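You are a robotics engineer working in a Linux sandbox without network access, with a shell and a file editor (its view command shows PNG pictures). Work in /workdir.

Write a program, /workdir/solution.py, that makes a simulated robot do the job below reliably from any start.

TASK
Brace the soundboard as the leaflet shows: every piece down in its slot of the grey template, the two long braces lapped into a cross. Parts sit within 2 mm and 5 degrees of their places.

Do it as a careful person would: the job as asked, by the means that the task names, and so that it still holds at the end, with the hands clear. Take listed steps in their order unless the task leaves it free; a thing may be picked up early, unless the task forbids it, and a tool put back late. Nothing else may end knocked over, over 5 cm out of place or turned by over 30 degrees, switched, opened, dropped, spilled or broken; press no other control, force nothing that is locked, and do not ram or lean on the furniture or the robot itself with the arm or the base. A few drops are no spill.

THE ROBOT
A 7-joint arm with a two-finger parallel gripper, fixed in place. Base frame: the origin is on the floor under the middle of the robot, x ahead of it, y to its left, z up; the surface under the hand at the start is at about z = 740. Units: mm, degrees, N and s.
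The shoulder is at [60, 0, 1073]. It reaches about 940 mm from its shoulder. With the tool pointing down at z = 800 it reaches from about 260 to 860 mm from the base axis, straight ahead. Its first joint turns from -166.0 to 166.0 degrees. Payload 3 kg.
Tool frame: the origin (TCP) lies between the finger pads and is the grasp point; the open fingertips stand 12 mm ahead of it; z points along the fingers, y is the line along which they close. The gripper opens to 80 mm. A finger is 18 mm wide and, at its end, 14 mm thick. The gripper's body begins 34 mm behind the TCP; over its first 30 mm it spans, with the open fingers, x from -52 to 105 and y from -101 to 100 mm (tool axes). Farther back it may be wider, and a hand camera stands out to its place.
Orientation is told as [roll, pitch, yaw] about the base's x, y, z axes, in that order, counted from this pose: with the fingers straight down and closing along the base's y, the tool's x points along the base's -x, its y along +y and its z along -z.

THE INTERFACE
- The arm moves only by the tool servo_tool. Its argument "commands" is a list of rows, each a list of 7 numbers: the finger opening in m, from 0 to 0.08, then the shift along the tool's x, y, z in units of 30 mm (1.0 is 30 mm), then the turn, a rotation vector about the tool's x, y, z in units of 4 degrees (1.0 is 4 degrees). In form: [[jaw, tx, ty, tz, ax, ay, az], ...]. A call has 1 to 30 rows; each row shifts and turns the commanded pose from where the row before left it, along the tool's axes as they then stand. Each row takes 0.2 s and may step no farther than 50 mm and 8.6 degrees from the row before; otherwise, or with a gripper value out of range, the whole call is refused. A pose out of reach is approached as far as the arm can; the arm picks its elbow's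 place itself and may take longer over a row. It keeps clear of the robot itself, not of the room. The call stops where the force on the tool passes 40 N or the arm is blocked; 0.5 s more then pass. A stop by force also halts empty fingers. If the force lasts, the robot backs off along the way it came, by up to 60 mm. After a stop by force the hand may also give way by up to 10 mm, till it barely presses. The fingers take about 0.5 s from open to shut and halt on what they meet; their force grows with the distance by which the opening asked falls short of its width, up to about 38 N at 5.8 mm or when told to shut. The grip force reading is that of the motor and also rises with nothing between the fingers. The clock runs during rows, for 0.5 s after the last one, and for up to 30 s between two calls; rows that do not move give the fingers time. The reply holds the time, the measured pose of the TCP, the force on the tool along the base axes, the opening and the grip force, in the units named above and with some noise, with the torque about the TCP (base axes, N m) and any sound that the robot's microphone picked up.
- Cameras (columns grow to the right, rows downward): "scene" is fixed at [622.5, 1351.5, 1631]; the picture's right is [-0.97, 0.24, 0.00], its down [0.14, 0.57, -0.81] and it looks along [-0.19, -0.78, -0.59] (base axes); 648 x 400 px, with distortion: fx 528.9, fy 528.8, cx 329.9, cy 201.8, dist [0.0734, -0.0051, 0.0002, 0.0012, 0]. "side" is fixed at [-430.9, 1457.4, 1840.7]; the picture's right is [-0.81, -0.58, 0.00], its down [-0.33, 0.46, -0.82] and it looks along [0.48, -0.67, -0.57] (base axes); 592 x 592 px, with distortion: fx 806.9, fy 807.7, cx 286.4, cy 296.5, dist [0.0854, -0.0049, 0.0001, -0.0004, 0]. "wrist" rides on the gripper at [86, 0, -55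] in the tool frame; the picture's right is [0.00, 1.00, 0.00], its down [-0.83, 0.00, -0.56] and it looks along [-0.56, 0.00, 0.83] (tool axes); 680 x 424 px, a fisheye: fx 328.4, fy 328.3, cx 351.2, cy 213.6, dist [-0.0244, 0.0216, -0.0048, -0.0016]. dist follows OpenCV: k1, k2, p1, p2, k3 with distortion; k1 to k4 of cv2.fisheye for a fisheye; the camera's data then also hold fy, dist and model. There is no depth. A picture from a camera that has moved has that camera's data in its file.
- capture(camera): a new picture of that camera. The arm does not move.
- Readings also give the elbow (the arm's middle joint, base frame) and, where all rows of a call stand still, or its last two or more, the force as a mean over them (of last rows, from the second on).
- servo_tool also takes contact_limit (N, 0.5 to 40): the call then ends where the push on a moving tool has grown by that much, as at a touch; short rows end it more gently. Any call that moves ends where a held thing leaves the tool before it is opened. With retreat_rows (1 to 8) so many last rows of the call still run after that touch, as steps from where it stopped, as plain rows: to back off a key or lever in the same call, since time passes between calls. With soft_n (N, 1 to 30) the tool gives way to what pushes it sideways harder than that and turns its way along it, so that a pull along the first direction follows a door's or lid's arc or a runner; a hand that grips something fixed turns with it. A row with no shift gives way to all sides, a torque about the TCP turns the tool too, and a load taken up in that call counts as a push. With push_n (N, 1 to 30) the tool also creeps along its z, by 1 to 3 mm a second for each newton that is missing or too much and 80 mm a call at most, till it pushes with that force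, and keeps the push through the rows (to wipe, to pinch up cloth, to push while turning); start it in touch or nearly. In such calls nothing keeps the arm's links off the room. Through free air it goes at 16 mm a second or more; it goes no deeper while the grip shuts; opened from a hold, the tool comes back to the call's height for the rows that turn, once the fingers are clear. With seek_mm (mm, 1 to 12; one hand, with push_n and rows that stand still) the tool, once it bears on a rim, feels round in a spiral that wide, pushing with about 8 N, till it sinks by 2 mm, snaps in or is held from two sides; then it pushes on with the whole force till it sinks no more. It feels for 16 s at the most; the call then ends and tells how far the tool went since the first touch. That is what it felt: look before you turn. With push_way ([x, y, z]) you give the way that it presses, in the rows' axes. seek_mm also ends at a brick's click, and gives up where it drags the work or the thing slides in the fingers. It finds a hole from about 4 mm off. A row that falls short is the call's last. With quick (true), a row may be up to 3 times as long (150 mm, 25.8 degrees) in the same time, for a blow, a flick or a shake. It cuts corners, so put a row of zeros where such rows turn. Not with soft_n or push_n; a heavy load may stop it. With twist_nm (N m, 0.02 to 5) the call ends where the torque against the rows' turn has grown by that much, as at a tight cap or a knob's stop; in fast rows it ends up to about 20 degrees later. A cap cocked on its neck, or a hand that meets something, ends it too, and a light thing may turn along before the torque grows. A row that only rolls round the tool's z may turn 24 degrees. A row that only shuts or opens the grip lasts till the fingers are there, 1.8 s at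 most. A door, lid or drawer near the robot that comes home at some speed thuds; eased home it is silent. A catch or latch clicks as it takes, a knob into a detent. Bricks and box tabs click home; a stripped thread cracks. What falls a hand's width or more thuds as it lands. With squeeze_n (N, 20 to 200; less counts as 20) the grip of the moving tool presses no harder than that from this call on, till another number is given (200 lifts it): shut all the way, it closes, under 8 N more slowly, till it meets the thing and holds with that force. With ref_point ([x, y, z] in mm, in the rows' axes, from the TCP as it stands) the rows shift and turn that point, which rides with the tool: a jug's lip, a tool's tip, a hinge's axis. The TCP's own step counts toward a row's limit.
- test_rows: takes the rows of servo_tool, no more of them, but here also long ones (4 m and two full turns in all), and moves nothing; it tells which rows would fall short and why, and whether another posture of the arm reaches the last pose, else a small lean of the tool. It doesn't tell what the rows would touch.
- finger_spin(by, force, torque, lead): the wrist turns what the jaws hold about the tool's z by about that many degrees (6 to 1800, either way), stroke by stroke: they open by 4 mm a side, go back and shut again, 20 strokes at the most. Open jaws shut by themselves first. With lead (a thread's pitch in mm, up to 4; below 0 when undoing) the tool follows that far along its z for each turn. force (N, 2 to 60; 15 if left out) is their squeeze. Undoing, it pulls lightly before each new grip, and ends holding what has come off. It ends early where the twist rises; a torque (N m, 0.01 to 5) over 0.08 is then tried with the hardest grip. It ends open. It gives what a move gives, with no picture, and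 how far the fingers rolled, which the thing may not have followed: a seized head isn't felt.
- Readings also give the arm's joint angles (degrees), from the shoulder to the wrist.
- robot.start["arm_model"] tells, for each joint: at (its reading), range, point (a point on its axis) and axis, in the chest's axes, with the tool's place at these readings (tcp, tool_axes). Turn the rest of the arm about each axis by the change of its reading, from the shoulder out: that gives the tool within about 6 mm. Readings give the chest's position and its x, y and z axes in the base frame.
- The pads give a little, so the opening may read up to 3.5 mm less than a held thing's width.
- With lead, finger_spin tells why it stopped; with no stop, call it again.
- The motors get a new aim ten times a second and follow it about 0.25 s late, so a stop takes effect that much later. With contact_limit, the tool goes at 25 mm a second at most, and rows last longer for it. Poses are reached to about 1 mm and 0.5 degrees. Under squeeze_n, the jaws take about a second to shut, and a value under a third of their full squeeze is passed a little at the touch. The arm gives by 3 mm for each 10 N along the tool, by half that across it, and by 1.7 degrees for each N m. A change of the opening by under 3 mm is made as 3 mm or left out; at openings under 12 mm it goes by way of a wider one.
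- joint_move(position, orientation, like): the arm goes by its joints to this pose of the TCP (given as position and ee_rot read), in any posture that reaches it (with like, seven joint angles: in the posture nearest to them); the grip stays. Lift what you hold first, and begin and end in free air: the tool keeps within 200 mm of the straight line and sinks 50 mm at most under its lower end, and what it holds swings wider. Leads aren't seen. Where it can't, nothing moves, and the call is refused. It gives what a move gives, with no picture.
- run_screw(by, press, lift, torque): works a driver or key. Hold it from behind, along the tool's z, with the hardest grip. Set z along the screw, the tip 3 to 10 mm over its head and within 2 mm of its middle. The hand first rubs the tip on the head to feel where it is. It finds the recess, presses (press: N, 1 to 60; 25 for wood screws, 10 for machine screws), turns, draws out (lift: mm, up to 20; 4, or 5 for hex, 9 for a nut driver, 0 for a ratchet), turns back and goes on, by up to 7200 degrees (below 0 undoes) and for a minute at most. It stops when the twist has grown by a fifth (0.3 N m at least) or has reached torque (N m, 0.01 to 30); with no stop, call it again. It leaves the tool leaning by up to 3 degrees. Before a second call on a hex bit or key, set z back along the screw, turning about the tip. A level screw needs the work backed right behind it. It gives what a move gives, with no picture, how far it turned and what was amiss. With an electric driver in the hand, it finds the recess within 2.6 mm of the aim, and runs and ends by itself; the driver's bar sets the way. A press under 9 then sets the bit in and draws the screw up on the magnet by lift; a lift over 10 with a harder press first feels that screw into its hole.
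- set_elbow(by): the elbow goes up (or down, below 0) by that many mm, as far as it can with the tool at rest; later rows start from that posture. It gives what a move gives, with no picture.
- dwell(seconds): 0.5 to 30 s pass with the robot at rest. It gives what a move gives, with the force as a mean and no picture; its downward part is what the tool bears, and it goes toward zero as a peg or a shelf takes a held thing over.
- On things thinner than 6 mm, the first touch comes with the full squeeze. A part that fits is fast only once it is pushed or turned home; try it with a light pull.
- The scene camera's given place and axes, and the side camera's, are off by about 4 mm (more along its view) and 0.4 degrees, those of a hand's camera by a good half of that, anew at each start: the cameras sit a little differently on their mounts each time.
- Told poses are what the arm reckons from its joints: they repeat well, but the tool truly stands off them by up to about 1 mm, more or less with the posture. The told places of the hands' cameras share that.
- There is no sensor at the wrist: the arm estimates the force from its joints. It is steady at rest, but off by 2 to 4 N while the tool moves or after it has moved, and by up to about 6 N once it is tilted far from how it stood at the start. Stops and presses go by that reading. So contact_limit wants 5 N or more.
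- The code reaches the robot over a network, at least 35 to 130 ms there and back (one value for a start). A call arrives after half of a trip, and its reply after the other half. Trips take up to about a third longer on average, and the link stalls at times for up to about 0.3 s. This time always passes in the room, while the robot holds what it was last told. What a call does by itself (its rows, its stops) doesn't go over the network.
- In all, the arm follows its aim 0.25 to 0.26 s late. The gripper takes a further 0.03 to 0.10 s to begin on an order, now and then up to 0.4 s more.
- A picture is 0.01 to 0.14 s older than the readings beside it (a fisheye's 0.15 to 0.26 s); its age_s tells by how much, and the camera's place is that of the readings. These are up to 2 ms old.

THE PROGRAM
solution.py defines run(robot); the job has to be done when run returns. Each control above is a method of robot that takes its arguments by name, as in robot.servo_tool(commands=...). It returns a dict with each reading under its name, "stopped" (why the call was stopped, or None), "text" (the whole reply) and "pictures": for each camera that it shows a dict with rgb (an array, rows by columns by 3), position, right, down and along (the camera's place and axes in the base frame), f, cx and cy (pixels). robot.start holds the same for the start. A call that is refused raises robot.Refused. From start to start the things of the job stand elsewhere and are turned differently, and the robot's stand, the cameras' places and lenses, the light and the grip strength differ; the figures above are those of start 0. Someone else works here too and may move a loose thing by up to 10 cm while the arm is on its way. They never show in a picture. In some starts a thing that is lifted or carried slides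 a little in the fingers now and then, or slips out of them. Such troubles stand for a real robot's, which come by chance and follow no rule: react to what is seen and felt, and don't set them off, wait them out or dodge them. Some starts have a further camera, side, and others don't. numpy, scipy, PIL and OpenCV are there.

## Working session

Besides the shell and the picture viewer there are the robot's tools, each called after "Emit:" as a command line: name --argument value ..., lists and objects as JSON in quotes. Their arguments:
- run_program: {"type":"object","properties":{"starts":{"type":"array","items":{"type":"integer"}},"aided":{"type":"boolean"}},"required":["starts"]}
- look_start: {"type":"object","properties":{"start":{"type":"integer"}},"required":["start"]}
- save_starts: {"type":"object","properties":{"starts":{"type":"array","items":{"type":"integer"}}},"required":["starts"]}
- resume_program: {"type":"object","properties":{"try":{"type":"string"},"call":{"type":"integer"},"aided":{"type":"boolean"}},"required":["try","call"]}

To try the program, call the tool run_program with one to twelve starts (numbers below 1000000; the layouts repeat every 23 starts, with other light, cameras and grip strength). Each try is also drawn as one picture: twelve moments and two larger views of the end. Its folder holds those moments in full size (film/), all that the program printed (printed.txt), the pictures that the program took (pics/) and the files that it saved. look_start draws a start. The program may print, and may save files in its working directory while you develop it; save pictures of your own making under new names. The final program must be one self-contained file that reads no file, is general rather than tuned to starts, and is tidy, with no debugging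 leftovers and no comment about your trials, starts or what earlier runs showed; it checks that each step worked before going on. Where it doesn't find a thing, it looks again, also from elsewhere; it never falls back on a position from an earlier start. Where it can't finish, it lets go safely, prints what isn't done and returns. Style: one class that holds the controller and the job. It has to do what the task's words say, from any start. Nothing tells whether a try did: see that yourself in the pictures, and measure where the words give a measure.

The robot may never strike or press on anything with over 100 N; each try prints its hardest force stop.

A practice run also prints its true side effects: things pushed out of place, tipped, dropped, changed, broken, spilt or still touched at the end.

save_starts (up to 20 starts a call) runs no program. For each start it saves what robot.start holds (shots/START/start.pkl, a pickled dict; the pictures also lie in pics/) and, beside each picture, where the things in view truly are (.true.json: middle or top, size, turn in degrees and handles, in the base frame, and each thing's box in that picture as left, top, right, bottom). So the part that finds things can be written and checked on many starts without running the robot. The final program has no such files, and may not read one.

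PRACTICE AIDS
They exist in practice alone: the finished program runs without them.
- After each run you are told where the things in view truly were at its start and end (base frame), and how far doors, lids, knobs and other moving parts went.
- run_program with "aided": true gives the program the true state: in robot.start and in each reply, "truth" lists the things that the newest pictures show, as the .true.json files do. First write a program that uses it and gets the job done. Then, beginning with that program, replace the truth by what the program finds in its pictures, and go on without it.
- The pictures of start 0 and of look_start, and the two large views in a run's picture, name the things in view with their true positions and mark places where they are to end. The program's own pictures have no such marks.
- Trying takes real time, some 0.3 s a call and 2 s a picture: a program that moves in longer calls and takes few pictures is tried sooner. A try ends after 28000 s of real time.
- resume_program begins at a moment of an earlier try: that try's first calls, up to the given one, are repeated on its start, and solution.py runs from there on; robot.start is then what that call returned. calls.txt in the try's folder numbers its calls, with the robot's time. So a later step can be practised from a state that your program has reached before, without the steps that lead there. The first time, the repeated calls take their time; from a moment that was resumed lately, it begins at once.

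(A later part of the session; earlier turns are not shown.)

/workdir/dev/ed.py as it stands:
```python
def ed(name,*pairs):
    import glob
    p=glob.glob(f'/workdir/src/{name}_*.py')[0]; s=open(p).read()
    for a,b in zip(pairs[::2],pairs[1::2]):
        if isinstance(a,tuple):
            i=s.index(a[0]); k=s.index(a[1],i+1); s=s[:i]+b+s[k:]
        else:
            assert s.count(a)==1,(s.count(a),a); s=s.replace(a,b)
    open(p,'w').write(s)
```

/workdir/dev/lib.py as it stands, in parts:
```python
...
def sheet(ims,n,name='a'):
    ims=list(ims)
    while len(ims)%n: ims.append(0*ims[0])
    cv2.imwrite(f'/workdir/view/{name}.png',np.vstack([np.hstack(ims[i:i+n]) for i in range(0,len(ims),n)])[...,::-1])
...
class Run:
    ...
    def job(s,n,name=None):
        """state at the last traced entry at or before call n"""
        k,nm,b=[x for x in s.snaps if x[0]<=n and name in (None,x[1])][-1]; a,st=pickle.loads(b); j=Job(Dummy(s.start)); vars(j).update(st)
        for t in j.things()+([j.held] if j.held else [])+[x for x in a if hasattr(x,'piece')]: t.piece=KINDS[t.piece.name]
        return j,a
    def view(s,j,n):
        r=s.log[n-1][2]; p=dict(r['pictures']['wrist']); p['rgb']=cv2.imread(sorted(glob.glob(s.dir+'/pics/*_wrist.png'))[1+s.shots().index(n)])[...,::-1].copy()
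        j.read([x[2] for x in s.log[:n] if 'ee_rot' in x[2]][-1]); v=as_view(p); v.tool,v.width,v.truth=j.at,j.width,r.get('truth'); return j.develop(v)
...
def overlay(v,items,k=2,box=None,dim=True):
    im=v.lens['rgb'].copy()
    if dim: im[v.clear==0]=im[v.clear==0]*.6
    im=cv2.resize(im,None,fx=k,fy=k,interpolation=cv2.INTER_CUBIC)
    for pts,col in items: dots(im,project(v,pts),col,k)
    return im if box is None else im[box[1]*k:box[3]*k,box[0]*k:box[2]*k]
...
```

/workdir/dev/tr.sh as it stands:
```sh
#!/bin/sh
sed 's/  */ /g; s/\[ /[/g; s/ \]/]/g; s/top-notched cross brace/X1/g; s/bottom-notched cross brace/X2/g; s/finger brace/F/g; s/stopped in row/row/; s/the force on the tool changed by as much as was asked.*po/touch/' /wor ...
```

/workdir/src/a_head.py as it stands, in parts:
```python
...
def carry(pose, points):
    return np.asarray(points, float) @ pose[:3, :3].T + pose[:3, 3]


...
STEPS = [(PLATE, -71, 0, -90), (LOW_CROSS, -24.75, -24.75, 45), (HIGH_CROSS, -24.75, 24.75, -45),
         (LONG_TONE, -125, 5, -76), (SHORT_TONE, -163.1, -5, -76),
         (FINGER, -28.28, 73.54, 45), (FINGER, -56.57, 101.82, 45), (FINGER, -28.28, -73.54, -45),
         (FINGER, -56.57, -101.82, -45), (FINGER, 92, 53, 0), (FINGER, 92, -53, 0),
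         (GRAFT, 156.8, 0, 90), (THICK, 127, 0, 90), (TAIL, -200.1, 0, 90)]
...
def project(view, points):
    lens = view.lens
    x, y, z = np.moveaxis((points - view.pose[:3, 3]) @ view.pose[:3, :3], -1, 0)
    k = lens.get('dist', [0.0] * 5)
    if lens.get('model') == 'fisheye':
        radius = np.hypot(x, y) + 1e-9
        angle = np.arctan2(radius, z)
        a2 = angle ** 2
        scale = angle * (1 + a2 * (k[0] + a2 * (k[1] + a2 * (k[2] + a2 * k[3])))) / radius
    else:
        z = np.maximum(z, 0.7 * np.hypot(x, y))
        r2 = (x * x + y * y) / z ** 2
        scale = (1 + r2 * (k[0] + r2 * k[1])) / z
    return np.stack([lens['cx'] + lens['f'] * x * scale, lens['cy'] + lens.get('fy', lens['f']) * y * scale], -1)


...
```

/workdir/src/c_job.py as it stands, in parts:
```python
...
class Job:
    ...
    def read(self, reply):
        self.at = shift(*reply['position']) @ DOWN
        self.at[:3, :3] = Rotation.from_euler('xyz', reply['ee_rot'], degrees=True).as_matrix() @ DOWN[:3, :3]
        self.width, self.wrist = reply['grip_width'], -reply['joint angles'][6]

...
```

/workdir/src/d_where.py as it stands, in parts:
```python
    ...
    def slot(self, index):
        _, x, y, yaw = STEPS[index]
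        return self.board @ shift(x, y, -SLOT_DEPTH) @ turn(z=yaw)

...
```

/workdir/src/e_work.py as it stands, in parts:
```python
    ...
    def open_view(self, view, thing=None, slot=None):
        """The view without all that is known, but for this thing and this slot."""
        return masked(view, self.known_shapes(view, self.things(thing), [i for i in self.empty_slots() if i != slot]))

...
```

```bash
cd /workdir; dev/tr.sh 021_start0 | head -60; echo; dev/tr.sh 021_start8 | grep -v "trim" | head -150
```

```text
21 leaflet 0.49 [660.61 174.54] -90.0
30 stop: row 20: touch z=772.0 w=0.0 [-0.3, -0.4, 0.4]
31 probe 760.0 [-1.2, -0.7, 3.2]
32 feel_template -> 760.0
32 leaflet 0.47 [664.92 173.69] -90.0
32 find_pieces . . 720 -> None
32 missing []
32 get_bearings -> None
34 side bridge plate(504.1 -146.0 750.9 159.8)0.91
34 inspect bridge plate(504.1 -146.0 750.9 159.8)0.91 -> .
36 along [0.32 0.41 0.49] -0.02 0.85 dz 0.42
38 trim 0 [-0.81 0.24 -0.78] [-0.1 0.01 -0.03]
40 trim 1 [0.52 0.08 0.22] [-0.1 0.01 -0.03]
41 width 28.8 30.0 axis 1 [-18.35 490.66 764.6 178.15 0.1 -0.]
42 pick bridge plate(503.7 -146.3 751.1 159.8)0.91 . . . -> None
45 in hand [-0.99 0.77 0.03] [0. 0.04 -0.17] 0.6
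45 grip [-22.55 0.6 13.47] slot [-0.46 0.53 -0.19] 0.0 0.92
45 aim_at_slot 0 (405.4 284.7 755.0 179.6) -> (405.8 284.2 754.8 179.6)
48 trim 1 [0.42 0.1 -0.37] [-0.01 -0.26 -0.]
49 tap 0 0 0.25 [-0.43 -0.31] [0.19 -0.15 -0.18] [-1.3, -0.5, 2.7]
49 insert 0 (405.8 284.2 754.8 179.6) -> True
54 ends [3.23 0.94] [0.11 0.64] 0.87
54 check 0 -> False
56 side 0
64 find_pieces . . 240 -> None
64 missing ['bridge plate']
64 attempt TROUBLE the bridge plate was not where it had been seen
66 recover 0 -> None
85 find_pieces . . 720 -> None
85 missing []
87 side bridge plate(791.8 -275.4 751.0 -105.8)0.33
95 attempt TROUBLE the arm fell short of a pose
97 recover TROUBLE the arm fell short of a pose
99 recover 0 -> None
117 find_pieces . . 720 -> None
117 missing []
119 side bridge plate(791.5 -275.4 751.0 -105.9)0.34
128 find_pieces . . 240 -> None
128 missing ['bridge plate']
128 attempt TROUBLE the bridge plate was not where it had been seen
130 recover 0 -> None
148 find_pieces . . 720 -> None
148 missing []
150 side bridge plate(791.5 -275.5 750.9 -105.9)0.33
159 find_pieces . . 240 -> None
159 missing ['bridge plate']
159 attempt TROUBLE the bridge plate was not where it had been seen
161 recover 0 -> None
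179 find_pieces . . 720 -> None
179 missing []
181 side bridge plate(789.1 -274.1 751.0 64.8)0.33
190 find_pieces . . 240 -> None
190 missing ['bridge plate']
190 attempt TROUBLE the bridge plate was not where it had been seen
192 recover 0 -> None
210 find_pieces . . 720 -> None
210 missing []
212 side bridge plate(789.1 -274.0 751.1 63.8)0.33
221 find_pieces . . 240 -> None
221 missing ['bridge plate']

21 leaflet 0.47 [758.76 -81.81] -90.0
32 stop: row 29: touch z=772.5 w=0.0 [0.7, -1.2, -1.0]
33 probe 760.4 [0.1, -1.2, 1.0]
34 feel_template -> 760.4
34 leaflet 0.48 [755.1 -74.71] -90.0
34 find_pieces . . 720 -> None
34 missing []
34 get_bearings -> None
36 side bridge plate(586.2 -400.0 751.4 -164.9)0.93
36 inspect bridge plate(586.2 -400.0 751.4 -164.9)0.93 -> .
38 along [-0.38 0.18 0.16] 0.01 0.83 dz 0.18
48 width 28.8 30.0 axis 1 [-38.83 647.72 765.6 53.93 0.1 -0.1]
49 pick bridge plate(586.6 -400.1 751.5 -164.9)0.93 . . . -> None
52 in hand [0.71 -0. 0.75] [0.02 -0.53 0.44] 0.62
52 grip [-22.46 0.5 14.19] slot [0.32 -0.03 -0.31] -0.08 0.93
52 aim_at_slot 0 (505.0 86.3 755.4 -180.0) -> (504.7 86.3 755.1 180.0)
60 tap 0 0 0.44 [0.01 -0.39] [-0.03 0.42 0.08] [3.1, 0.7, -0.5]
60 insert 0 (504.7 86.3 755.1 180.0) -> True
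65 ends [1.44 1.69] [0.02 0.31] 0.9
65 check 0 -> True
67 side X1(681.1 358.0 740.3 -156.5)0.83
67 inspect X1(681.1 358.0 740.3 -156.5)0.83 -> .
69 along [-0.7 0.13 0.22] -0.03 0.91 dz 0.17
73 width 6.2 7.0 axis 1 [30.57 654.21 759.6 -7.27 0. 0.]
74 pick X1(681.8 358.2 740.5 -156.6)0.83 . . . -> None
77 in hand [-0.05 -0.43 -0.17] [0. 0.04 -0.11] 0.31
77 aim_at_slot 1 (480.3 40.0 755.4 -45.0) -> None
82 lay_down (665.3 306.9 740.4 -45.0) -> None
84 side X1(665.2 306.5 740.2 -45.0)0.84
84 inspect X1(665.2 306.5 740.2 -45.0)0.84 -> .
86 along [0. -0.12 -0.01] 0.02 0.38 dz -0.19
86 attempt TROUBLE the X1 does not lie as it seemed to
88 recover 1 -> None
90 side X1(665.4 306.7 740.5 -45.0)0.86
90 inspect X1(665.4 306.7 740.5 -45.0)0.86 -> .
92 along [-0.45 -0.39 0.58] -0.02 0.93 dz 0.68
96 width 6.2 7.0 axis 1 [32.49 660.35 759.8 -77.29 0.1 0.2]
97 pick X1(664.8 306.7 740.6 -45.0)0.86 . . . -> None
99 in hand [0.6 0.03 -0.57] [-0.04 -0.06 -0.03] 0.87
99 grip [-68.3 -0.09 18.96] slot [-0.36 -0.14 0.04] -0.02 0.93
99 aim_at_slot 1 (480.3 40.0 755.4 -45.0) -> (480.0 40.2 755.4 -45.0)
108 stop: row 19: touch z=774.3 w=6.2 [-0.6, -1.0, 0.0]
108 tap 0 0 -0.12 [-0.32 -0.34] [-0.04 -0.12 -0.09] [-0.6, -1.0, 0.0]
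108 insert 1 (480.0 40.2 755.4 -45.0) -> True
113 ends [0.1 -0.1] [-0.35 -0.51] 0.95
113 check 1 -> True
115 side X2(342.2 -386.4 740.0 -86.7)0.90
115 inspect X2(342.2 -386.4 740.0 -86.7)0.90 -> .
117 along [-0.35 0.14 -0.19] -0.06 0.92 dz -0.54
122 width 6.2 7.0 axis 1 [-57.6 533.06 759.6 151.1 -0.2 -0.2]
123 pick X2(342.3 -386.0 740.2 -86.7)0.90 . . . -> None
126 in hand [1. -0.02 2.74] [0.1 -1.37 0.05] 0.9
126 aim_at_slot 2 (529.8 40.1 755.4 -135.0) -> None
131 lay_down (609.0 330.9 740.4 -165.0) -> None
133 side X2(608.4 332.1 740.2 -164.8)0.85
133 inspect X2(608.4 332.1 740.2 -164.8)0.85 -> .
135 along [-0.54 0.33 0.48] 0.01 0.93 dz 0.26
140 width 6.2 7.0 axis 1 [32.88 580.02 760. -17.38 0.2 -0.1]
141 pick X2(609.0 331.9 740.5 -164.8)0.85 . . . -> None
143 in hand [0.75 0.02 -4.39] [0.16 1.04 0.1] 0.9
143 aim_at_slot 2 (529.8 40.1 755.4 -135.0) -> None
148 lay_down (608.9 330.9 740.4 -165.0) -> None
150 side X2(608.8 331.2 740.2 -165.2)0.86
150 inspect X2(608.8 331.2 740.2 -165.2)0.86 -> .
152 along [0.27 -0.11 -0.2] 0.03 0.94 dz -0.41
158 width 6.2 7.0 axis 1 [32.91 579.74 758.8 -17.81 0.2 -0.1]
159 pick X2(608.5 331.2 740.3 -165.1)0.86 . . . -> None
161 in hand [-0.33 0.18 -1.19] [0.07 0.22 -0.04] 0.91
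161 grip [-64.05 -0.32 18.64] slot [0.13 0.07 -0.37] 0.02 0.96
161 aim_at_slot 2 (529.8 40.1 755.4 -135.0) -> (529.8 39.9 755.0 -134.9)
165 tap 0 0 -0.37 [-0.75 -0.08] [-0.13 0.02 0.04] [-0.6, 0.8, 1.8]
165 insert 2 (529.8 39.9 755.0 -134.9) -> True
170 ends [0.12 0.26] [-0.13 -0.29] 0.94
170 check 2 -> True
172 side long tone bar(395.7 511.5 740.3 172.2)0.90
172 inspect long tone bar(395.7 511.5 740.3 172.2)0.90 -> .
174 along [-0.07 0.03 0.03] 0.02 0.98 dz -0.09
180 width 6.2 7.0 axis 1 [57.39 608.28 759.2 -64.99 0.2 -0.1]
181 pick long tone bar(395.8 511.5 740.4 172.2)0.90 . . . -> None
183 in hand [-0.27 -0.37 0.41] [-0. -0.86 -0.31] 0.94
183 grip [-8.28 0.06 18.84] slot [0.26 -0.22 -0.34] -0.02 0.82
183 aim_at_slot 3 (510.0 140.3 755.4 -166.0) -> (509.7 140.4 755.1 -166.0)
192 tap 0 0 -0.1 [-0.24 0.22] [-0.25 0.16 -0.11] [-0.5, 0.1, 1.1]
192 insert 3 (509.7 140.4 755.1 -166.0) -> True
197 ends [0.15 0.11] [0.77 0.21] 0.92
197 check 3 -> True
199 side short tone bar(755.6 500.0 740.4 125.5)0.89
199 inspect short tone bar(755.6 500.0 740.4 125.5)0.89 -> .
199 any_grasp short tone bar(755.6 500.0 740.4 125.5)0.89 . -> .
201 along [-0. -0.15 0.14] -0.21 0.87 dz 0.15
206 width 6.2 7.0 axis 1 [35.72 853.61 760. 89.46 -21.1 -0.1]
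207 pick short tone bar(755.7 500.1 740.4 125.3)0.89 . . . -> None
212 lay_down (615.5 454.5 740.4 125.2) -> None
214 side short tone bar(614.8 454.5 740.3 125.4)0.88
214 inspect short tone bar(614.8 454.5 740.3 125.4)0.88 -> .
216 along [0. 0.14 0.06] 0.09 0.76 dz -0.07
220 width 6.2 7.0 axis 1 [39.42 716.87 759.4 86.28 -0.1 0.1]
221 pick short tone bar(614.7 454.4 740.4 125.5)0.88 . . . -> None
223 in hand [0.46 -0.08 -0.3] [0.01 -0.1 -0.03] 0.93
223 grip [0.78 -0.12 19.02] slot [-0.22 0.11 -0.1] 0.04 0.81
223 aim_at_slot 4 (500.0 178.4 755.4 -166.0) -> (500.2 178.3 755.3 -165.9)
228 tap 0 0 -0.63 [-0.28 0.3] [0.01 0.01 -0.04] [-2.1, 1.1, 0.9]
228 insert 4 (500.2 178.3 755.3 -165.9) -> True
233 ends [0.25 0.01] [0.26 0.45] 0.91
233 check 4 -> True
235 side F(502.2 358.0 740.3 82.2)0.95
235 inspect F(502.2 358.0 740.3 82.2)0.95 -> .
237 along [0.36 -0.2 0.23] -0.07 0.97 dz 0.12
242 width 5.9 7.0 axis 1 [38.99 569.31 758.5 43.11 0.1 -0.3]
243 pick F(502.5 358.3 740.4 82.1)0.95 . . . -> None
245 in hand [0.28 -0.15 0.09] [-0.02 0.06 0.1] 0.57
245 grip [-0.38 -0.12 18.07] slot [-0.14 0.01 0.04] 0.05 0.78
245 aim_at_slot 5 (578.6 43.6 755.4 135.0) -> (578.7 43.5 755.4 135.1)
251 tap 0 0 -0.4 [0.01 -0.06] [0.08 0.11 0.12] [-0.5, 0.7, 0.4]
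251 insert 5 (578.7 43.5 755.4 135.1) -> True
256 ends [-0.67 -0.73] [0.52 -0.15] 0.92
256 check 5 -> True
258 side F(348.5 346.2 740.3 80.3)0.94
258 inspect F(348.5 346.2 740.3 80.3)0.94 -> .
260 along [0.42 -0.22 0.28] -0.31 0.95 dz 0.17
265 width 5.9 7.0 axis 1 [50.22 450.6 759. 29.78 -0.2 -0.3]
266 pick F(348.8 346.6 740.5 80.0)0.94 . . . -> None
267 stop: row 3: the held thing left the tool; the commanded pose is now the measured one z=797.5 w=0.0 [-0.2, -0.6, -1.4]
267 attempt TROUBLE the F slipped out of the fingers
277 find_pieces . . 240 -> None
277 missing []
277 recover 6 -> None
279 side F(348.8 346.1 740.2 -99.5)0.90
279 inspect F(348.8 346.1 740.2 -99.5)0.90 -> .
281 along [-0.44 -0.17 -0.09] -0.73 0.99 dz -0.28
285 width 5.9 7.0 axis 1 [50.22 450.88 759.3 29.48 0.2 -0.2]
286 pick F(348.8 346.6 740.3 -100.3)0.90 . . . -> None
289 in hand [-0. -0. 0.] [0. 0. 0.] 0.0
289 aim_at_slot 6 (606.9 71.9 755.4 -45.0) -> None
294 lay_down (720.2 267.2 740.4 -44.9) -> None
296 side F(720.9 267.1 740.1 -44.8)0.94
296 inspect F(720.9 267.1 740.1 -44.8)0.94 -> .
298 along [-0.06 0.13 -0.23] -0.02 0.56 dz -0.56
302 width 5.9 7.0 axis 1 [22.01 713.28 759.3 113.19 0.1 -0.2]
303 pick F(720.9 267.2 740.2 -44.8)0.94 . . . -> None
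305 in hand [-0.66 0.03 0.16] [0.01 -0.04 0.02] 0.0
305 aim_at_slot 6 (606.9 71.9 755.4 -45.0) -> None
310 lay_down (700.1 271.0 740.4 -45.0) -> None
312 side F(699.5 270.6 740.0 -44.9)0.94
312 inspect F(699.5 270.6 740.0 -44.9)0.94 -> .
314 along [-0.02 0.24 -0.37] 0.05 0.51 dz -0.78
318 width 6.2 7.0 axis 1 [22.97 694.81 758.1 111.93 0.1 0.2]
319 pick F(699.6 270.8 740.2 -44.8)0.94 . . . -> None
321 in hand [-0. 0. 0.] [0. -0. 0.] 0.0
321 aim_at_slot 6 (606.9 71.9 755.4 -45.0) -> None
```

```bash
cd /workdir; nproc; ls -la --time-style=full-iso runs/021_start0/log.pkl runs/021_start8/log.pkl; dev/tr.sh 021_start8 | grep -E "in hand|TROUBLE|stop|tap|check|ends|stand_up|any_grasp|insert" | sed -n '30,400p' | W=100 cut -c1-95 | head -230
```

```text
2
-rw-r--r-- 1 agent agent  35460454 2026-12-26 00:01:03.656696277 +0000 runs/021_start0/log.pkl
-rw-r--r-- 1 agent agent 151520348 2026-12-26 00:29:07.204767286 +0000 runs/021_start8/log.pkl
228 insert 4 (500.2 178.3 755.3 -165.9) -> True
233 ends [0.25 0.01] [0.26 0.45] 0.91
233 check 4 -> True
245 in hand [0.28 -0.15 0.09] [-0.02 0.06 0.1] 0.57
251 tap 0 0 -0.4 [0.01 -0.06] [0.08 0.11 0.12] [-0.5, 0.7, 0.4]
251 insert 5 (578.7 43.5 755.4 135.1) -> True
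256 ends [-0.67 -0.73] [0.52 -0.15] 0.92
256 check 5 -> True
267 stop: row 3: the held thing left the tool; the commanded pose is now the measured one z=797
267 attempt TROUBLE the F slipped out of the fingers
289 in hand [-0. -0. 0.] [0. 0. 0.] 0.0
305 in hand [-0.66 0.03 0.16] [0.01 -0.04 0.02] 0.0
321 in hand [-0. 0. 0.] [0. -0. 0.] 0.0
337 in hand [0.24 0.16 0.] [-0.01 0.35 0.15] 0.83
341 tap 0 0 -0.38 [-0.6 -0.38] [-0.2 -0.1 0.04] [1.1, 0.1, 0.4]
341 insert 6 (606.7 71.8 755.4 -45.0) -> True
346 ends [-0.8 -0.85] [-0.63 0.03] 0.91
346 check 6 -> True
359 in hand [1.3 0.08 -0.67] [-0.04 -0.16 -0.19] 0.85
366 tap 0 0 -0.42 [0.32 0.31] [-0.32 -0.2 -0.2] [2.5, -0.9, 1.1]
366 insert 7 (431.6 43.7 755.3 44.9) -> True
371 ends [-0.44 -0.58] [0.44 0.1] 0.99
371 check 7 -> True
384 in hand [1.17 0.22 -1.04] [-0.02 -0.29 -0.5] 0.85
388 tap 0 0 -0.06 [0.03 -0.22] [-0.22 -0.3 -0.24] [1.1, -1.2, 1.9]
388 insert 8 (402.8 72.1 755.1 45.0) -> True
393 ends [0.26 0.05] [0.39 -0.05] 0.99
393 check 8 -> True
406 in hand [0.61 0.26 -0.53] [0. -0.67 -0.08] 0.99
419 tap 0 0 -0.28 [0.34 0.11] [0.1 -0.09 0.29] [0.1, 3.3, 0.9]
419 insert 9 (557.8 -76.9 755.1 90.1) -> True
424 ends [0. 0.] [0. 0.] 0.0
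433 check 9 -> False
446 in hand [-0.79 -0.11 -0.19] [-0. 0.31 -0.02] 0.97
457 stop: row 9: the force on the tool passed its limit at 42 N (the readings are from af z=779
457 tap 0 0 4.87 [-0.77 0.61] [0.8 4.4 0.18] [-0.4, 0.8, 22.9]
460 stop: row 21: touch z=779.1 w=6.4 [-0.4, 0.0, 0.0]
460 tap 0 0.5 4.91 [1.35 1.73] [0.21 0.4 -0.19] [-0.4, 0.0, 0.0]
463 stop: row 19: touch z=778.9 w=6.4 [0.4, 0.4, 1.6]
463 tap 0 -0.5 4.71 [1.88 0.36] [0.01 0.3 0.01] [0.4, 0.4, 1.6]
475 stop: row 17: touch z=779.1 w=6.4 [-1.0, -0.7, 0.6]
475 tap 0.7 0 4.91 [2.22 0.46] [0.01 0.2 0.01] [-1.0, -0.7, 0.6]
478 stop: row 19: touch z=779.1 w=6.4 [-1.0, 1.3, -0.9]
478 tap -0.7 0 4.91 [0.58 0.13] [0.21 0.3 -0.19] [-1.0, 1.3, -0.9]
484 stop: row 21: touch z=779.1 w=6.4 [-0.6, 0.3, -0.7]
484 tap 0 0 4.91 [0.88 -0.01] [0.11 0.3 0.11] [-0.6, 0.3, -0.7]
488 stop: row 17: touch z=779.1 w=6.4 [-0.9, -0.2, 0.5]
488 tap 0.7 0.5 4.91 [2.05 0.49] [0.11 0.1 0.01] [-0.9, -0.2, 0.5]
497 stop: row 20: touch z=778.9 w=6.4 [-1.0, -0.8, -1.2]
497 tap -0.7 -0.5 4.71 [0.48 -0.3] [0.11 0.3 -0.49] [-1.0, -0.8, -1.2]
503 tap 0.7 -0.5 4.61 [1.51 -0.34] [0.31 0.2 -0.29] [0.0, -1.8, 9.6]
511 stop: row 16: touch z=779.0 w=6.4 [0.5, 0.7, 0.9]
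511 tap -0.7 0.5 4.81 [1.28 0.68] [0.11 0.9 0.21] [0.5, 0.7, 0.9]
518 stop: row 20: touch z=779.2 w=6.4 [-0.6, -0.1, 0.4]
518 tap 0 1.0 5.01 [1.75 1.8] [0.11 0.1 -0.29] [-0.6, -0.1, 0.4]
521 stop: row 19: touch z=779.0 w=6.4 [0.5, 0.3, -1.1]
521 tap 0 -1.0 4.81 [1.68 -0.71] [0.11 -0. 0.21] [0.5, 0.3, -1.1]
528 stop: row 20: touch z=779.2 w=6.4 [-0.2, -0.3, -2.9]
528 tap 1.4 0 5.01 [2.75 0.29] [0.11 0.1 -0.09] [-0.2, -0.3, -2.9]
535 stop: row 18: touch z=778.9 w=6.4 [-0.5, -0.3, 1.5]
535 tap -1.4 0 4.71 [1.15 0.29] [-0.19 -0.2 -0.09] [-0.5, -0.3, 1.5]
536 insert 9 (557.2 -76.9 755.2 -89.9) -> False
552 in hand [-0.42 -0.05 -0.37] [0.02 0.8 -0.07] 0.96
562 stop: row 13: touch z=784.9 w=5.9 [0.6, -0.2, 1.3]
562 tap 0 0 11.06 [0.64 1.49] [0.7 4.39 -0.02] [0.6, -0.2, 1.3]
573 stop: row 5: the force on the tool passed its limit at 42 N (the readings are from af z=785
573 tap 0 0.5 11.36 [-0.59 0.53] [0.81 4.49 -0.23] [-0.7, -0.4, -0.9]
581 stop: row 6: the force on the tool passed its limit at 40 N (the readings are from af z=784
581 tap 0 -0.5 10.87 [-0.86 0.43] [0.5 4.69 0.08] [-1.9, -0.6, 6.9]
589 stop: row 13: the force on the tool passed its limit at 41 N (the readings are from a z=784
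589 tap 0.7 0 10.46 [1.31 2.52] [0.8 4.49 0.07] [-2.5, 0.4, 10.0]
597 stop: row 13: the force on the tool passed its limit at 40 N (the readings are from a z=784
597 tap -0.7 0 10.15 [-0.99 2.6] [0.71 4.19 -0.22] [0.2, -0.5, 8.5]
605 stop: row 15: the force on the tool passed its limit at 40 N (the readings are from a z=783
605 tap 0 0 9.92 [1.96 3.13] [0.81 2.19 -0.11] [0.6, 0.3, 9.2]
613 stop: row 14: touch z=783.9 w=6.2 [0.2, 0.0, 6.2]
613 tap 0.7 0.5 10.02 [1.96 3.36] [0.6 2.49 0.09] [0.2, 0.0, 6.2]
622 stop: row 7: the force on the tool passed its limit at 40 N (the readings are from af z=779
622 tap -0.7 -0.5 5.76 [-3.63 -0.1] [0.71 4.59 -0.12] [-2.1, 0.1, 7.2]
625 stop: row 18: touch z=779.8 w=6.2 [-0.6, -1.6, -0.3]
625 tap 0.7 -0.5 5.91 [3.34 0.43] [0.21 0.39 0.] [-0.6, -1.6, -0.3]
628 stop: row 21: touch z=779.3 w=6.2 [0.7, -0.2, -1.3]
628 tap -0.7 0.5 5.41 [0.64 2.54] [-0.09 0.39 0.] [0.7, -0.2, -1.3]
641 stop: row 16: touch z=779.3 w=6.2 [-0.2, -1.1, 2.5]
641 tap 0 1.0 5.41 [0.81 2.07] [0.01 0.79 0.] [-0.2, -1.1, 2.5]
649 stop: row 18: touch z=778.7 w=6.2 [-0.7, -1.4, -1.2]
649 tap 0 -1.0 4.81 [2.63 -0.56] [0.21 0.09 0.] [-0.7, -1.4, -1.2]
655 stop: row 20: touch z=779.2 w=6.2 [-0.7, 0.3, 3.0]
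655 tap 1.4 0 5.31 [3.54 0.3] [0.11 0.39 -0.1] [-0.7, 0.3, 3.0]
659 stop: row 16: touch z=779.0 w=6.2 [0.7, 0.2, -1.6]
659 tap -1.4 0 5.11 [0.17 0.04] [-0.09 0.59 -0.1] [0.7, 0.2, -1.6]
660 insert 9 (557.7 -76.7 755.3 -89.9) -> False
676 in hand [0.27 -0.06 -0.09] [0.01 0.36 -0.03] 0.97
690 stop: row 5: the force on the tool passed its limit at 42 N (the readings are from af z=784
690 tap 0 0 10.63 [0.25 1.02] [1.42 3.98 -0.15] [-1.8, -0.5, 7.8]
699 stop: row 5: the force on the tool passed its limit at 40 N (the readings are from af z=779
699 tap 0 0.5 5.63 [-2.44 0.5] [0.41 4.59 0.18] [0.2, -1.2, 2.4]
706 stop: row 21: touch z=779.0 w=6.4 [-0.9, 1.9, -1.6]
706 tap 0 -0.5 5.17 [1.54 0.3] [0.12 0.29 -0.2] [-0.9, 1.9, -1.6]
713 stop: row 20: touch z=779.0 w=6.4 [-0.5, 1.9, 0.8]
713 tap 0.7 0 5.17 [2.24 1.4] [0.12 0.29 0.1] [-0.5, 1.9, 0.8]
720 stop: row 19: touch z=779.3 w=6.4 [-0.1, 0.9, 0.0]
720 tap -0.7 0 5.47 [1.13 0.5] [0.12 -0.01 -0.] [-0.1, 0.9, 0.0]
728 stop: row 20: touch z=779.1 w=6.4 [1.3, 0.4, 0.6]
728 tap 0 0 5.27 [1.83 0.67] [-0.28 -0.02 0.1] [1.3, 0.4, 0.6]
743 stop: row 20: touch z=779.3 w=6.4 [-1.2, 0.5, 0.6]
743 tap 0.7 0.5 5.47 [1.97 0.77] [0.02 0.19 0.1] [-1.2, 0.5, 0.6]
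747 stop: row 19: touch z=779.0 w=6.4 [0.6, -0.5, 2.4]
747 tap -0.7 -0.5 5.17 [2.47 0.47] [0.02 -0.11 -0.1] [0.6, -0.5, 2.4]
758 stop: row 19: touch z=779.2 w=6.4 [0.6, 1.6, -0.5]
758 tap 0.7 -0.5 5.37 [3.17 0.63] [-0.08 0.19 -0.1] [0.6, 1.6, -0.5]
762 stop: row 20: touch z=779.0 w=6.4 [0.6, -1.2, 0.5]
762 tap -0.7 0.5 5.17 [1.27 1.67] [-0.28 0.19 -0.2] [0.6, -1.2, 0.5]
766 stop: row 19: touch z=779.3 w=6.4 [-1.4, 1.1, -1.6]
766 tap 0 1.0 5.47 [2.54 1.94] [-0.08 -0.01 0.1] [-1.4, 1.1, -1.6]
777 stop: row 20: touch z=779.0 w=6.4 [1.2, 1.0, -0.2]
777 tap 0 -1.0 5.17 [1.64 -0.33] [0.32 0.29 -0.1] [1.2, 1.0, -0.2]
780 stop: row 17: touch z=779.1 w=6.4 [-1.4, -1.2, -0.4]
780 tap 1.4 0 5.27 [3.67 0.43] [-0.08 0.19 -0.3] [-1.4, -1.2, -0.4]
783 stop: row 20: touch z=779.3 w=6.4 [-1.7, -1.0, 0.9]
783 tap -1.4 0 5.47 [0.93 0.57] [0.02 -0.01 0.2] [-1.7, -1.0, 0.9]
784 insert 9 (557.7 -76.9 755.5 -89.9) -> False
800 in hand [0.26 -0.23 -0.77] [0.02 0.02 -0.1] 0.97
812 stop: row 6: the force on the tool passed its limit at 42 N (the readings are from af z=784
812 tap 0 0 10.58 [1.47 1.35] [0.86 -4.9 -0.08] [-0.8, 0.3, 6.8]
823 stop: row 6: the force on the tool passed its limit at 41 N (the readings are from af z=784
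823 tap 0 0.5 10.67 [1.91 1.48] [0.66 -4.7 -0.19] [2.2, 0.2, 4.2]
830 stop: row 7: touchs z=784.3 w=5.9 [-0.9, 0.4, 5.8]
830 tap 0 -0.5 10.57 [1.6 0.12] [0.47 -4.7 0.1] [-0.9, 0.4, 5.8]
837 stop: row 8: touchs z=784.2 w=5.9 [-0.2, -1.2, 8.1]
837 tap 0.7 0 10.47 [2.17 0.98] [0.36 -4.6 -0.] [-0.2, -1.2, 8.1]
846 stop: row 13: the force on the tool passed its limit at 42 N (the readings are from a z=783
846 tap -0.7 0 9.86 [-0.09 1.55] [0.26 -4.1 -0.21] [-1.2, 2.1, 11.6]
855 stop: row 5: the force on the tool passed its limit at 40 N (the readings are from af z=779
855 tap 0 0 5.47 [1.5 -0.92] [0.67 -4.7 0.11] [-1.6, 2.2, 6.1]
861 stop: row 18: touch z=779.5 w=6.2 [1.4, 0.6, 2.1]
861 tap 0.7 0.5 5.71 [-0.35 0.81] [0.16 -0.3 0.08] [1.4, 0.6, 2.1]
867 stop: row 17: touch z=779.4 w=6.2 [0.2, -0.6, 0.6]
867 tap -0.7 -0.5 5.61 [-0.93 -0.55] [0.26 -0.4 -0.42] [0.2, -0.6, 0.6]
870 stop: row 14: the force on the tool passed its limit at 40 N (the readings are from a z=779
870 tap 0.7 -0.5 5.64 [-0.06 0.22] [-0.43 -3.3 0.07] [-0.3, -0.7, -1.2]
881 stop: row 15: the force on the tool passed its limit at 40 N (the readings are from a z=779
881 tap -0.7 0.5 5.52 [-1.53 0.59] [0.06 -2.2 -0.12] [0.1, 0.4, 0.9]
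891 stop: row 16: the force on the tool passed its limit at 40 N (the readings are from a z=779
891 tap 0 1.0 5.71 [-0.52 1.45] [-0.04 -1.3 0.08] [0.8, 0.4, -1.8]
894 stop: row 17: the force on the tool passed its limit at 40 N (the readings are from a z=778
894 tap 0 -1.0 4.91 [-0.82 0.05] [-0.04 -0.7 -0.02] [-1.3, 0.1, 0.3]
902 stop: row 20: touch z=778.8 w=6.2 [0.8, 0.7, -1.2]
902 tap 1.4 0 5.01 [-0.69 -0.01] [-0.24 0.1 -0.22] [0.8, 0.7, -1.2]
905 stop: row 17: touch z=779.0 w=6.2 [0.1, -0.6, 1.9]
905 tap -1.4 0 5.21 [-3.19 0.39] [0.06 -0.5 0.08] [0.1, -0.6, 1.9]
906 insert 9 (557.6 -76.1 754.8 -89.9) -> False
922 in hand [0.05 -0.24 -0.01] [0.03 1.14 -0.1] 0.98
934 stop: row 14: the force on the tool passed its limit at 40 N (the readings are from a z=784
934 tap 0 0 10.49 [0.43 2.37] [0.82 2.69 -0.16] [0.4, -1.8, 3.3]
943 stop: row 13: touch z=784.2 w=6.2 [0.8, -0.4, 7.0]
943 tap 0 0.5 9.82 [2. 4.37] [0.52 3.99 -0.26] [0.8, -0.4, 7.0]
952 stop: row 17: the force on the tool passed its limit at 40 N (the readings are from a z=783
952 tap 0 -0.5 9.37 [-0.04 2.63] [0.72 0.5 -0.05] [0.5, 1.4, 4.0]
960 stop: row 16: touch z=783.9 w=6.2 [-0.9, -0.2, 4.2]
960 tap 0.7 0 9.47 [1.56 2.47] [0.22 0.8 0.25] [-0.9, -0.2, 4.2]
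968 stop: row 12: touch z=784.1 w=6.2 [-1.4, -1.2, 4.6]
968 tap -0.7 0 9.72 [-0.1 2.14] [0.43 4.29 -0.26] [-1.4, -1.2, 4.6]
972 stop: row 21: touch z=779.2 w=6.2 [-1.2, 0.2, 5.6]
972 tap 0 0 4.77 [0.62 1.97] [0.52 0.3 0.05] [-1.2, 0.2, 5.6]
975 stop: row 20: touch z=779.3 w=6.2 [-0.7, 0.0, -0.2]
975 tap 0.7 0.5 4.87 [1.62 1.24] [0.12 0.3 -0.04] [-0.7, 0.0, -0.2]
981 stop: row 21: touch z=779.3 w=6.2 [-0.1, -1.0, -1.6]
981 tap -0.7 -0.5 4.87 [0.55 -0.53] [0.22 0.19 -0.14] [-0.1, -1.0, -1.6]
986 stop: row 20: touch z=779.3 w=6.2 [0.1, 0.1, -1.0]
986 tap 0.7 -0.5 4.87 [2.45 -0.77] [0.12 0.2 0.06] [0.1, 0.1, -1.0]
992 stop: row 12: touch z=779.9 w=6.2 [0.2, 1.2, -1.4]
992 tap -0.7 0.5 5.53 [0.73 0.9] [-0.28 4.5 -0.13] [0.2, 1.2, -1.4]
1003 stop: row 8: the force on the tool passed its limit at 40 N (the readings are from af z=78
1003 tap 0 1.0 5.63 [-1. 1.2] [0.02 4.6 -0.04] [-0.7, 0.3, -2.0]
1007 stop: row 19: touch z=779.3 w=6.2 [-0.2, -1.0, -1.2]
1007 tap 0 -1.0 4.87 [1.69 -1.03] [0.22 0.09 -0.14] [-0.2, -1.0, -1.2]
1010 stop: row 16: touch z=779.1 w=6.2 [0.1, -0.3, 0.7]
1010 tap 1.4 0 4.67 [2.56 0.47] [-0.08 0.79 0.36] [0.1, -0.3, 0.7]
1022 stop: row 21: touch z=779.3 w=6.2 [-0.1, -0.2, -1.6]
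1022 tap -1.4 0 4.87 [0.32 -0.6] [-0.28 0.3 -0.24] [-0.1, -0.2, -1.6]
1023 insert 9 (557.7 -76.8 755.5 -89.9) -> False
1040 in hand [1.19 0.12 -0.84] [-0.01 -0.99 -0.01] 0.92
1049 stop: row 14: the force on the tool passed its limit at 41 N (the readings are from a z=78
1049 tap 0 0 10.34 [0.15 2.41] [0.76 -4.01 -0.24] [-1.1, 0.6, 8.3]
1060 stop: row 5: the force on the tool passed its limit at 43 N (the readings are from af z=78
1060 tap 0 0.5 11.14 [1.41 1.21] [0.46 -4.2 -0.25] [-0.7, -0.1, 0.6]
1072 stop: row 4: the force on the tool passed its limit at 43 N (the readings are from af z=78
1072 tap 0 -0.5 10.44 [1.71 0.91] [0.77 -4.2 -0.13] [-1.5, 0.9, 12.3]
1080 stop: row 6: the force on the tool passed its limit at 41 N (the readings are from af z=78
1080 tap 0.7 0 10.75 [2.37 1.55] [0.27 -4.7 -0.15] [0.9, -0.6, 6.8]
1091 stop: row 4: the force on the tool passed its limit at 43 N (the readings are from af z=78
1091 tap -0.7 0 10.75 [0.94 1.] [0.68 -4.6 0.16] [-0.2, 0.5, 5.9]
1099 stop: row 7: the force on the tool passed its limit at 41 N (the readings are from af z=77
1099 tap 0 0 6.25 [0.54 -0.23] [-0.02 -4.6 0.24] [-0.5, 0.4, -3.6]
1102 stop: row 15: the force on the tool passed its limit at 40 N (the readings are from a z=77
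1102 tap 0.7 0.5 5.51 [-0.4 1.98] [0.07 -2.6 -0.36] [-0.4, -0.3, -2.4]
1112 stop: row 20: touch z=779.0 w=6.2 [-0.3, 0.2, -0.2]
1112 tap -0.7 -0.5 5.29 [-2.58 0.53] [0.17 -0.2 -0.06] [-0.3, 0.2, -0.2]
1118 stop: row 17: touch z=779.1 w=6.2 [-0.8, 0.8, 0.5]
1118 tap 0.7 -0.5 5.39 [0.01 0.49] [0.07 -0.2 0.14] [-0.8, 0.8, 0.5]
1124 stop: row 17: touch z=778.7 w=6.2 [0.1, 0.5, -0.2]
1124 tap -0.7 0.5 4.99 [-2.75 0.87] [-0.33 -0.3 0.03] [0.1, 0.5, -0.2]
1127 stop: row 16: touch z=779.2 w=6.2 [0.0, -0.1, 1.1]
1127 tap 0 1.0 5.49 [-1.75 2.62] [0.17 -0.6 -0.16] [0.0, -0.1, 1.1]
1138 stop: row 17: touch z=778.9 w=6.2 [-0.7, -0.4, -1.5]
1138 tap 0 -1.0 5.19 [-2.49 -0.17] [0.17 -0.2 -0.06] [-0.7, -0.4, -1.5]
1141 stop: row 8: touchs z=779.6 w=6.2 [-1.3, -0.3, -2.8]
1141 tap 1.4 0 5.95 [3.47 0.22] [0.17 -4.7 -0.06] [-1.3, -0.3, -2.8]
1147 stop: row 19: touch z=778.9 w=6.2 [-1.4, -0.1, -0.1]
1147 tap -1.4 0 5.19 [-2.49 0.67] [-0.03 -0.2 0.24] [-1.4, -0.1, -0.1]
1148 insert 9 (557.8 -76.5 755.1 -89.9) -> False
1165 in hand [-0.41 0.2 -0.34] [0.04 0.55 0.2] 0.96
1176 stop: row 5: the force on the tool passed its limit at 40 N (the readings are from af z=78
1176 tap 0 0 6.26 [-1.78 0.86] [0.35 4.19 0.05] [0.5, 0.0, 2.7]
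1180 stop: row 21: touch z=779.4 w=6.4 [-0.8, -0.8, 4.1]
1180 tap 0 0.5 5.61 [1.31 2.12] [0.54 0.09 0.06] [-0.8, -0.8, 4.1]
1184 stop: row 15: touch z=781.3 w=6.2 [-0.4, -0.1, -1.7]
1184 tap 0 -0.5 7.52 [1.81 0.4] [0.15 1.69 -0.14] [-0.4, -0.1, -1.7]
1191 stop: row 19: touch z=781.1 w=6.2 [0.1, 1.6, -0.4]
1191 tap 0.7 0 7.31 [2.54 1.92] [0.24 -0.01 0.36] [0.1, 1.6, -0.4]
1198 stop: row 16: touch z=780.8 w=6.2 [-0.2, -0.4, 2.0]
1198 tap -0.7 0 7.01 [1.2 0.97] [0.05 1.09 -0.24] [-0.2, -0.4, 2.0]
1201 stop: row 15: touch z=781.1 w=6.2 [0.7, -2.1, -0.6]
1201 tap 0 0 7.32 [0.24 1.26] [0.34 1.59 0.05] [0.7, -2.1, -0.6]
1210 stop: row 16: touch z=780.9 w=6.2 [-0.7, 0.7, 3.4]
1210 tap 0.7 0.5 7.11 [2.52 1.49] [0.14 0.69 0.06] [-0.7, 0.7, 3.4]
1216 stop: row 19: touch z=780.8 w=6.2 [0.8, 0.9, -0.5]
1216 tap -0.7 -0.5 7.01 [1.21 1.02] [0.54 0.09 -0.14] [0.8, 0.9, -0.5]
1225 stop: row 16: touch z=780.9 w=6.2 [-0.6, -0.1, 0.0]
```

```bash
cd /workdir; cat > dev/t24.py <<'E'
exec(open('/workdir/dev/lib.py').read())
ims=[]
for run,n,name in [('021_start8',424,'check'),('021_start0',54,'check')]:
    R=Run(run); j,a=R.job(n-1,name); i=a[0]; v=R.view(j,n); p=STEPS[i][0]; th=SimpleNamespace(piece=p,pose=j.slot(i)); j.loose.append(th)
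    v=j.open_view(v,th,i); ims.append(overlay(v,[(carry(th.pose,p.points),(255,0,0))],1))
for run,n in [('021_start8',289),('021_start8',77),('021_start8',305),('021_start8',245)]:
    R=Run(run); j,a=R.job(n-1,'aim_at_slot'); v=R.view(j,n); v=j.open_view(v); ims.append(overlay(v,[(carry(j.at@j.grip,j.held.piece.points),(255,0,0))],1))
sheet(ims,2)
E
python3 dev/t24.py
```

```text
(no output)
```

View /workdir/view/a.png

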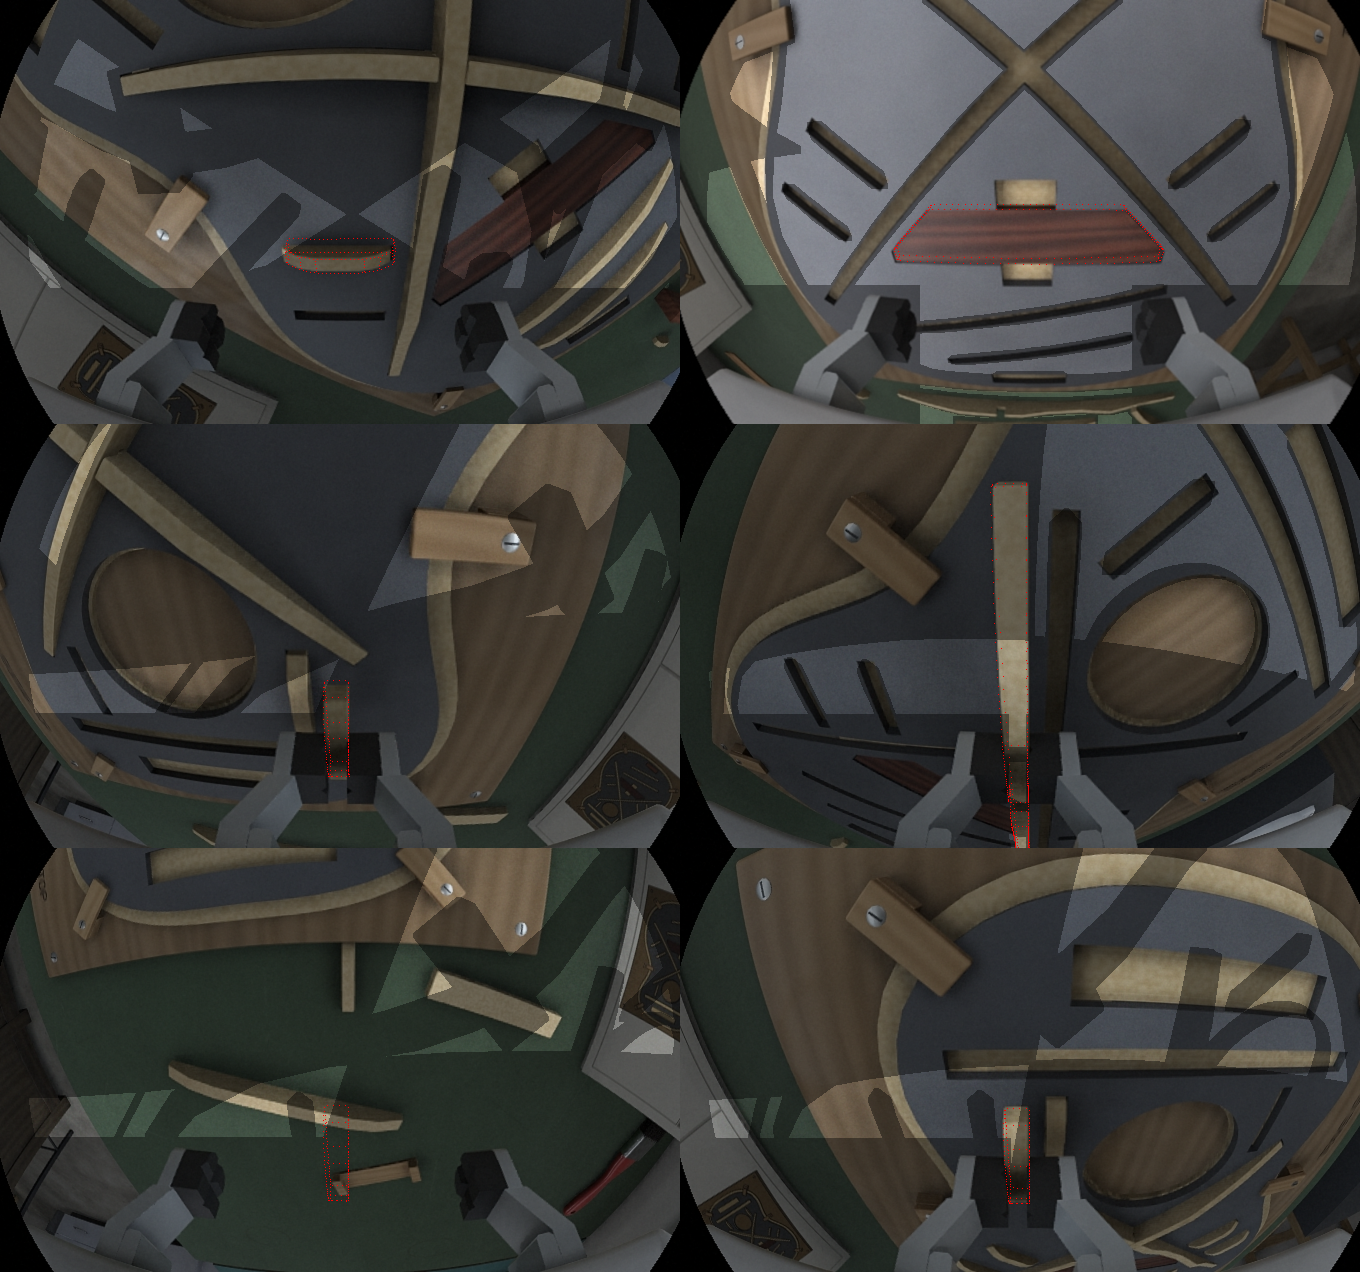

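```bash
cd /workdir/dev; python3 - <<'E'
from ed import ed
ed('a','a2 = angle ** 2','a2 = np.minimum(angle, 1.5) ** 2')
s=open('lib.py').read()
s=s.replace("sorted(glob.glob(s.dir+'/pics/*_wrist.png'))","sorted(glob.glob(s.dir+'/pics/*_wrist.png'),key=lambda f:int(f.split('/')[-1].split('_')[0]))")
open('lib.py','w').write(s)
E
cd ..; python3 dev/t24.py
```

```text
(no output)
```

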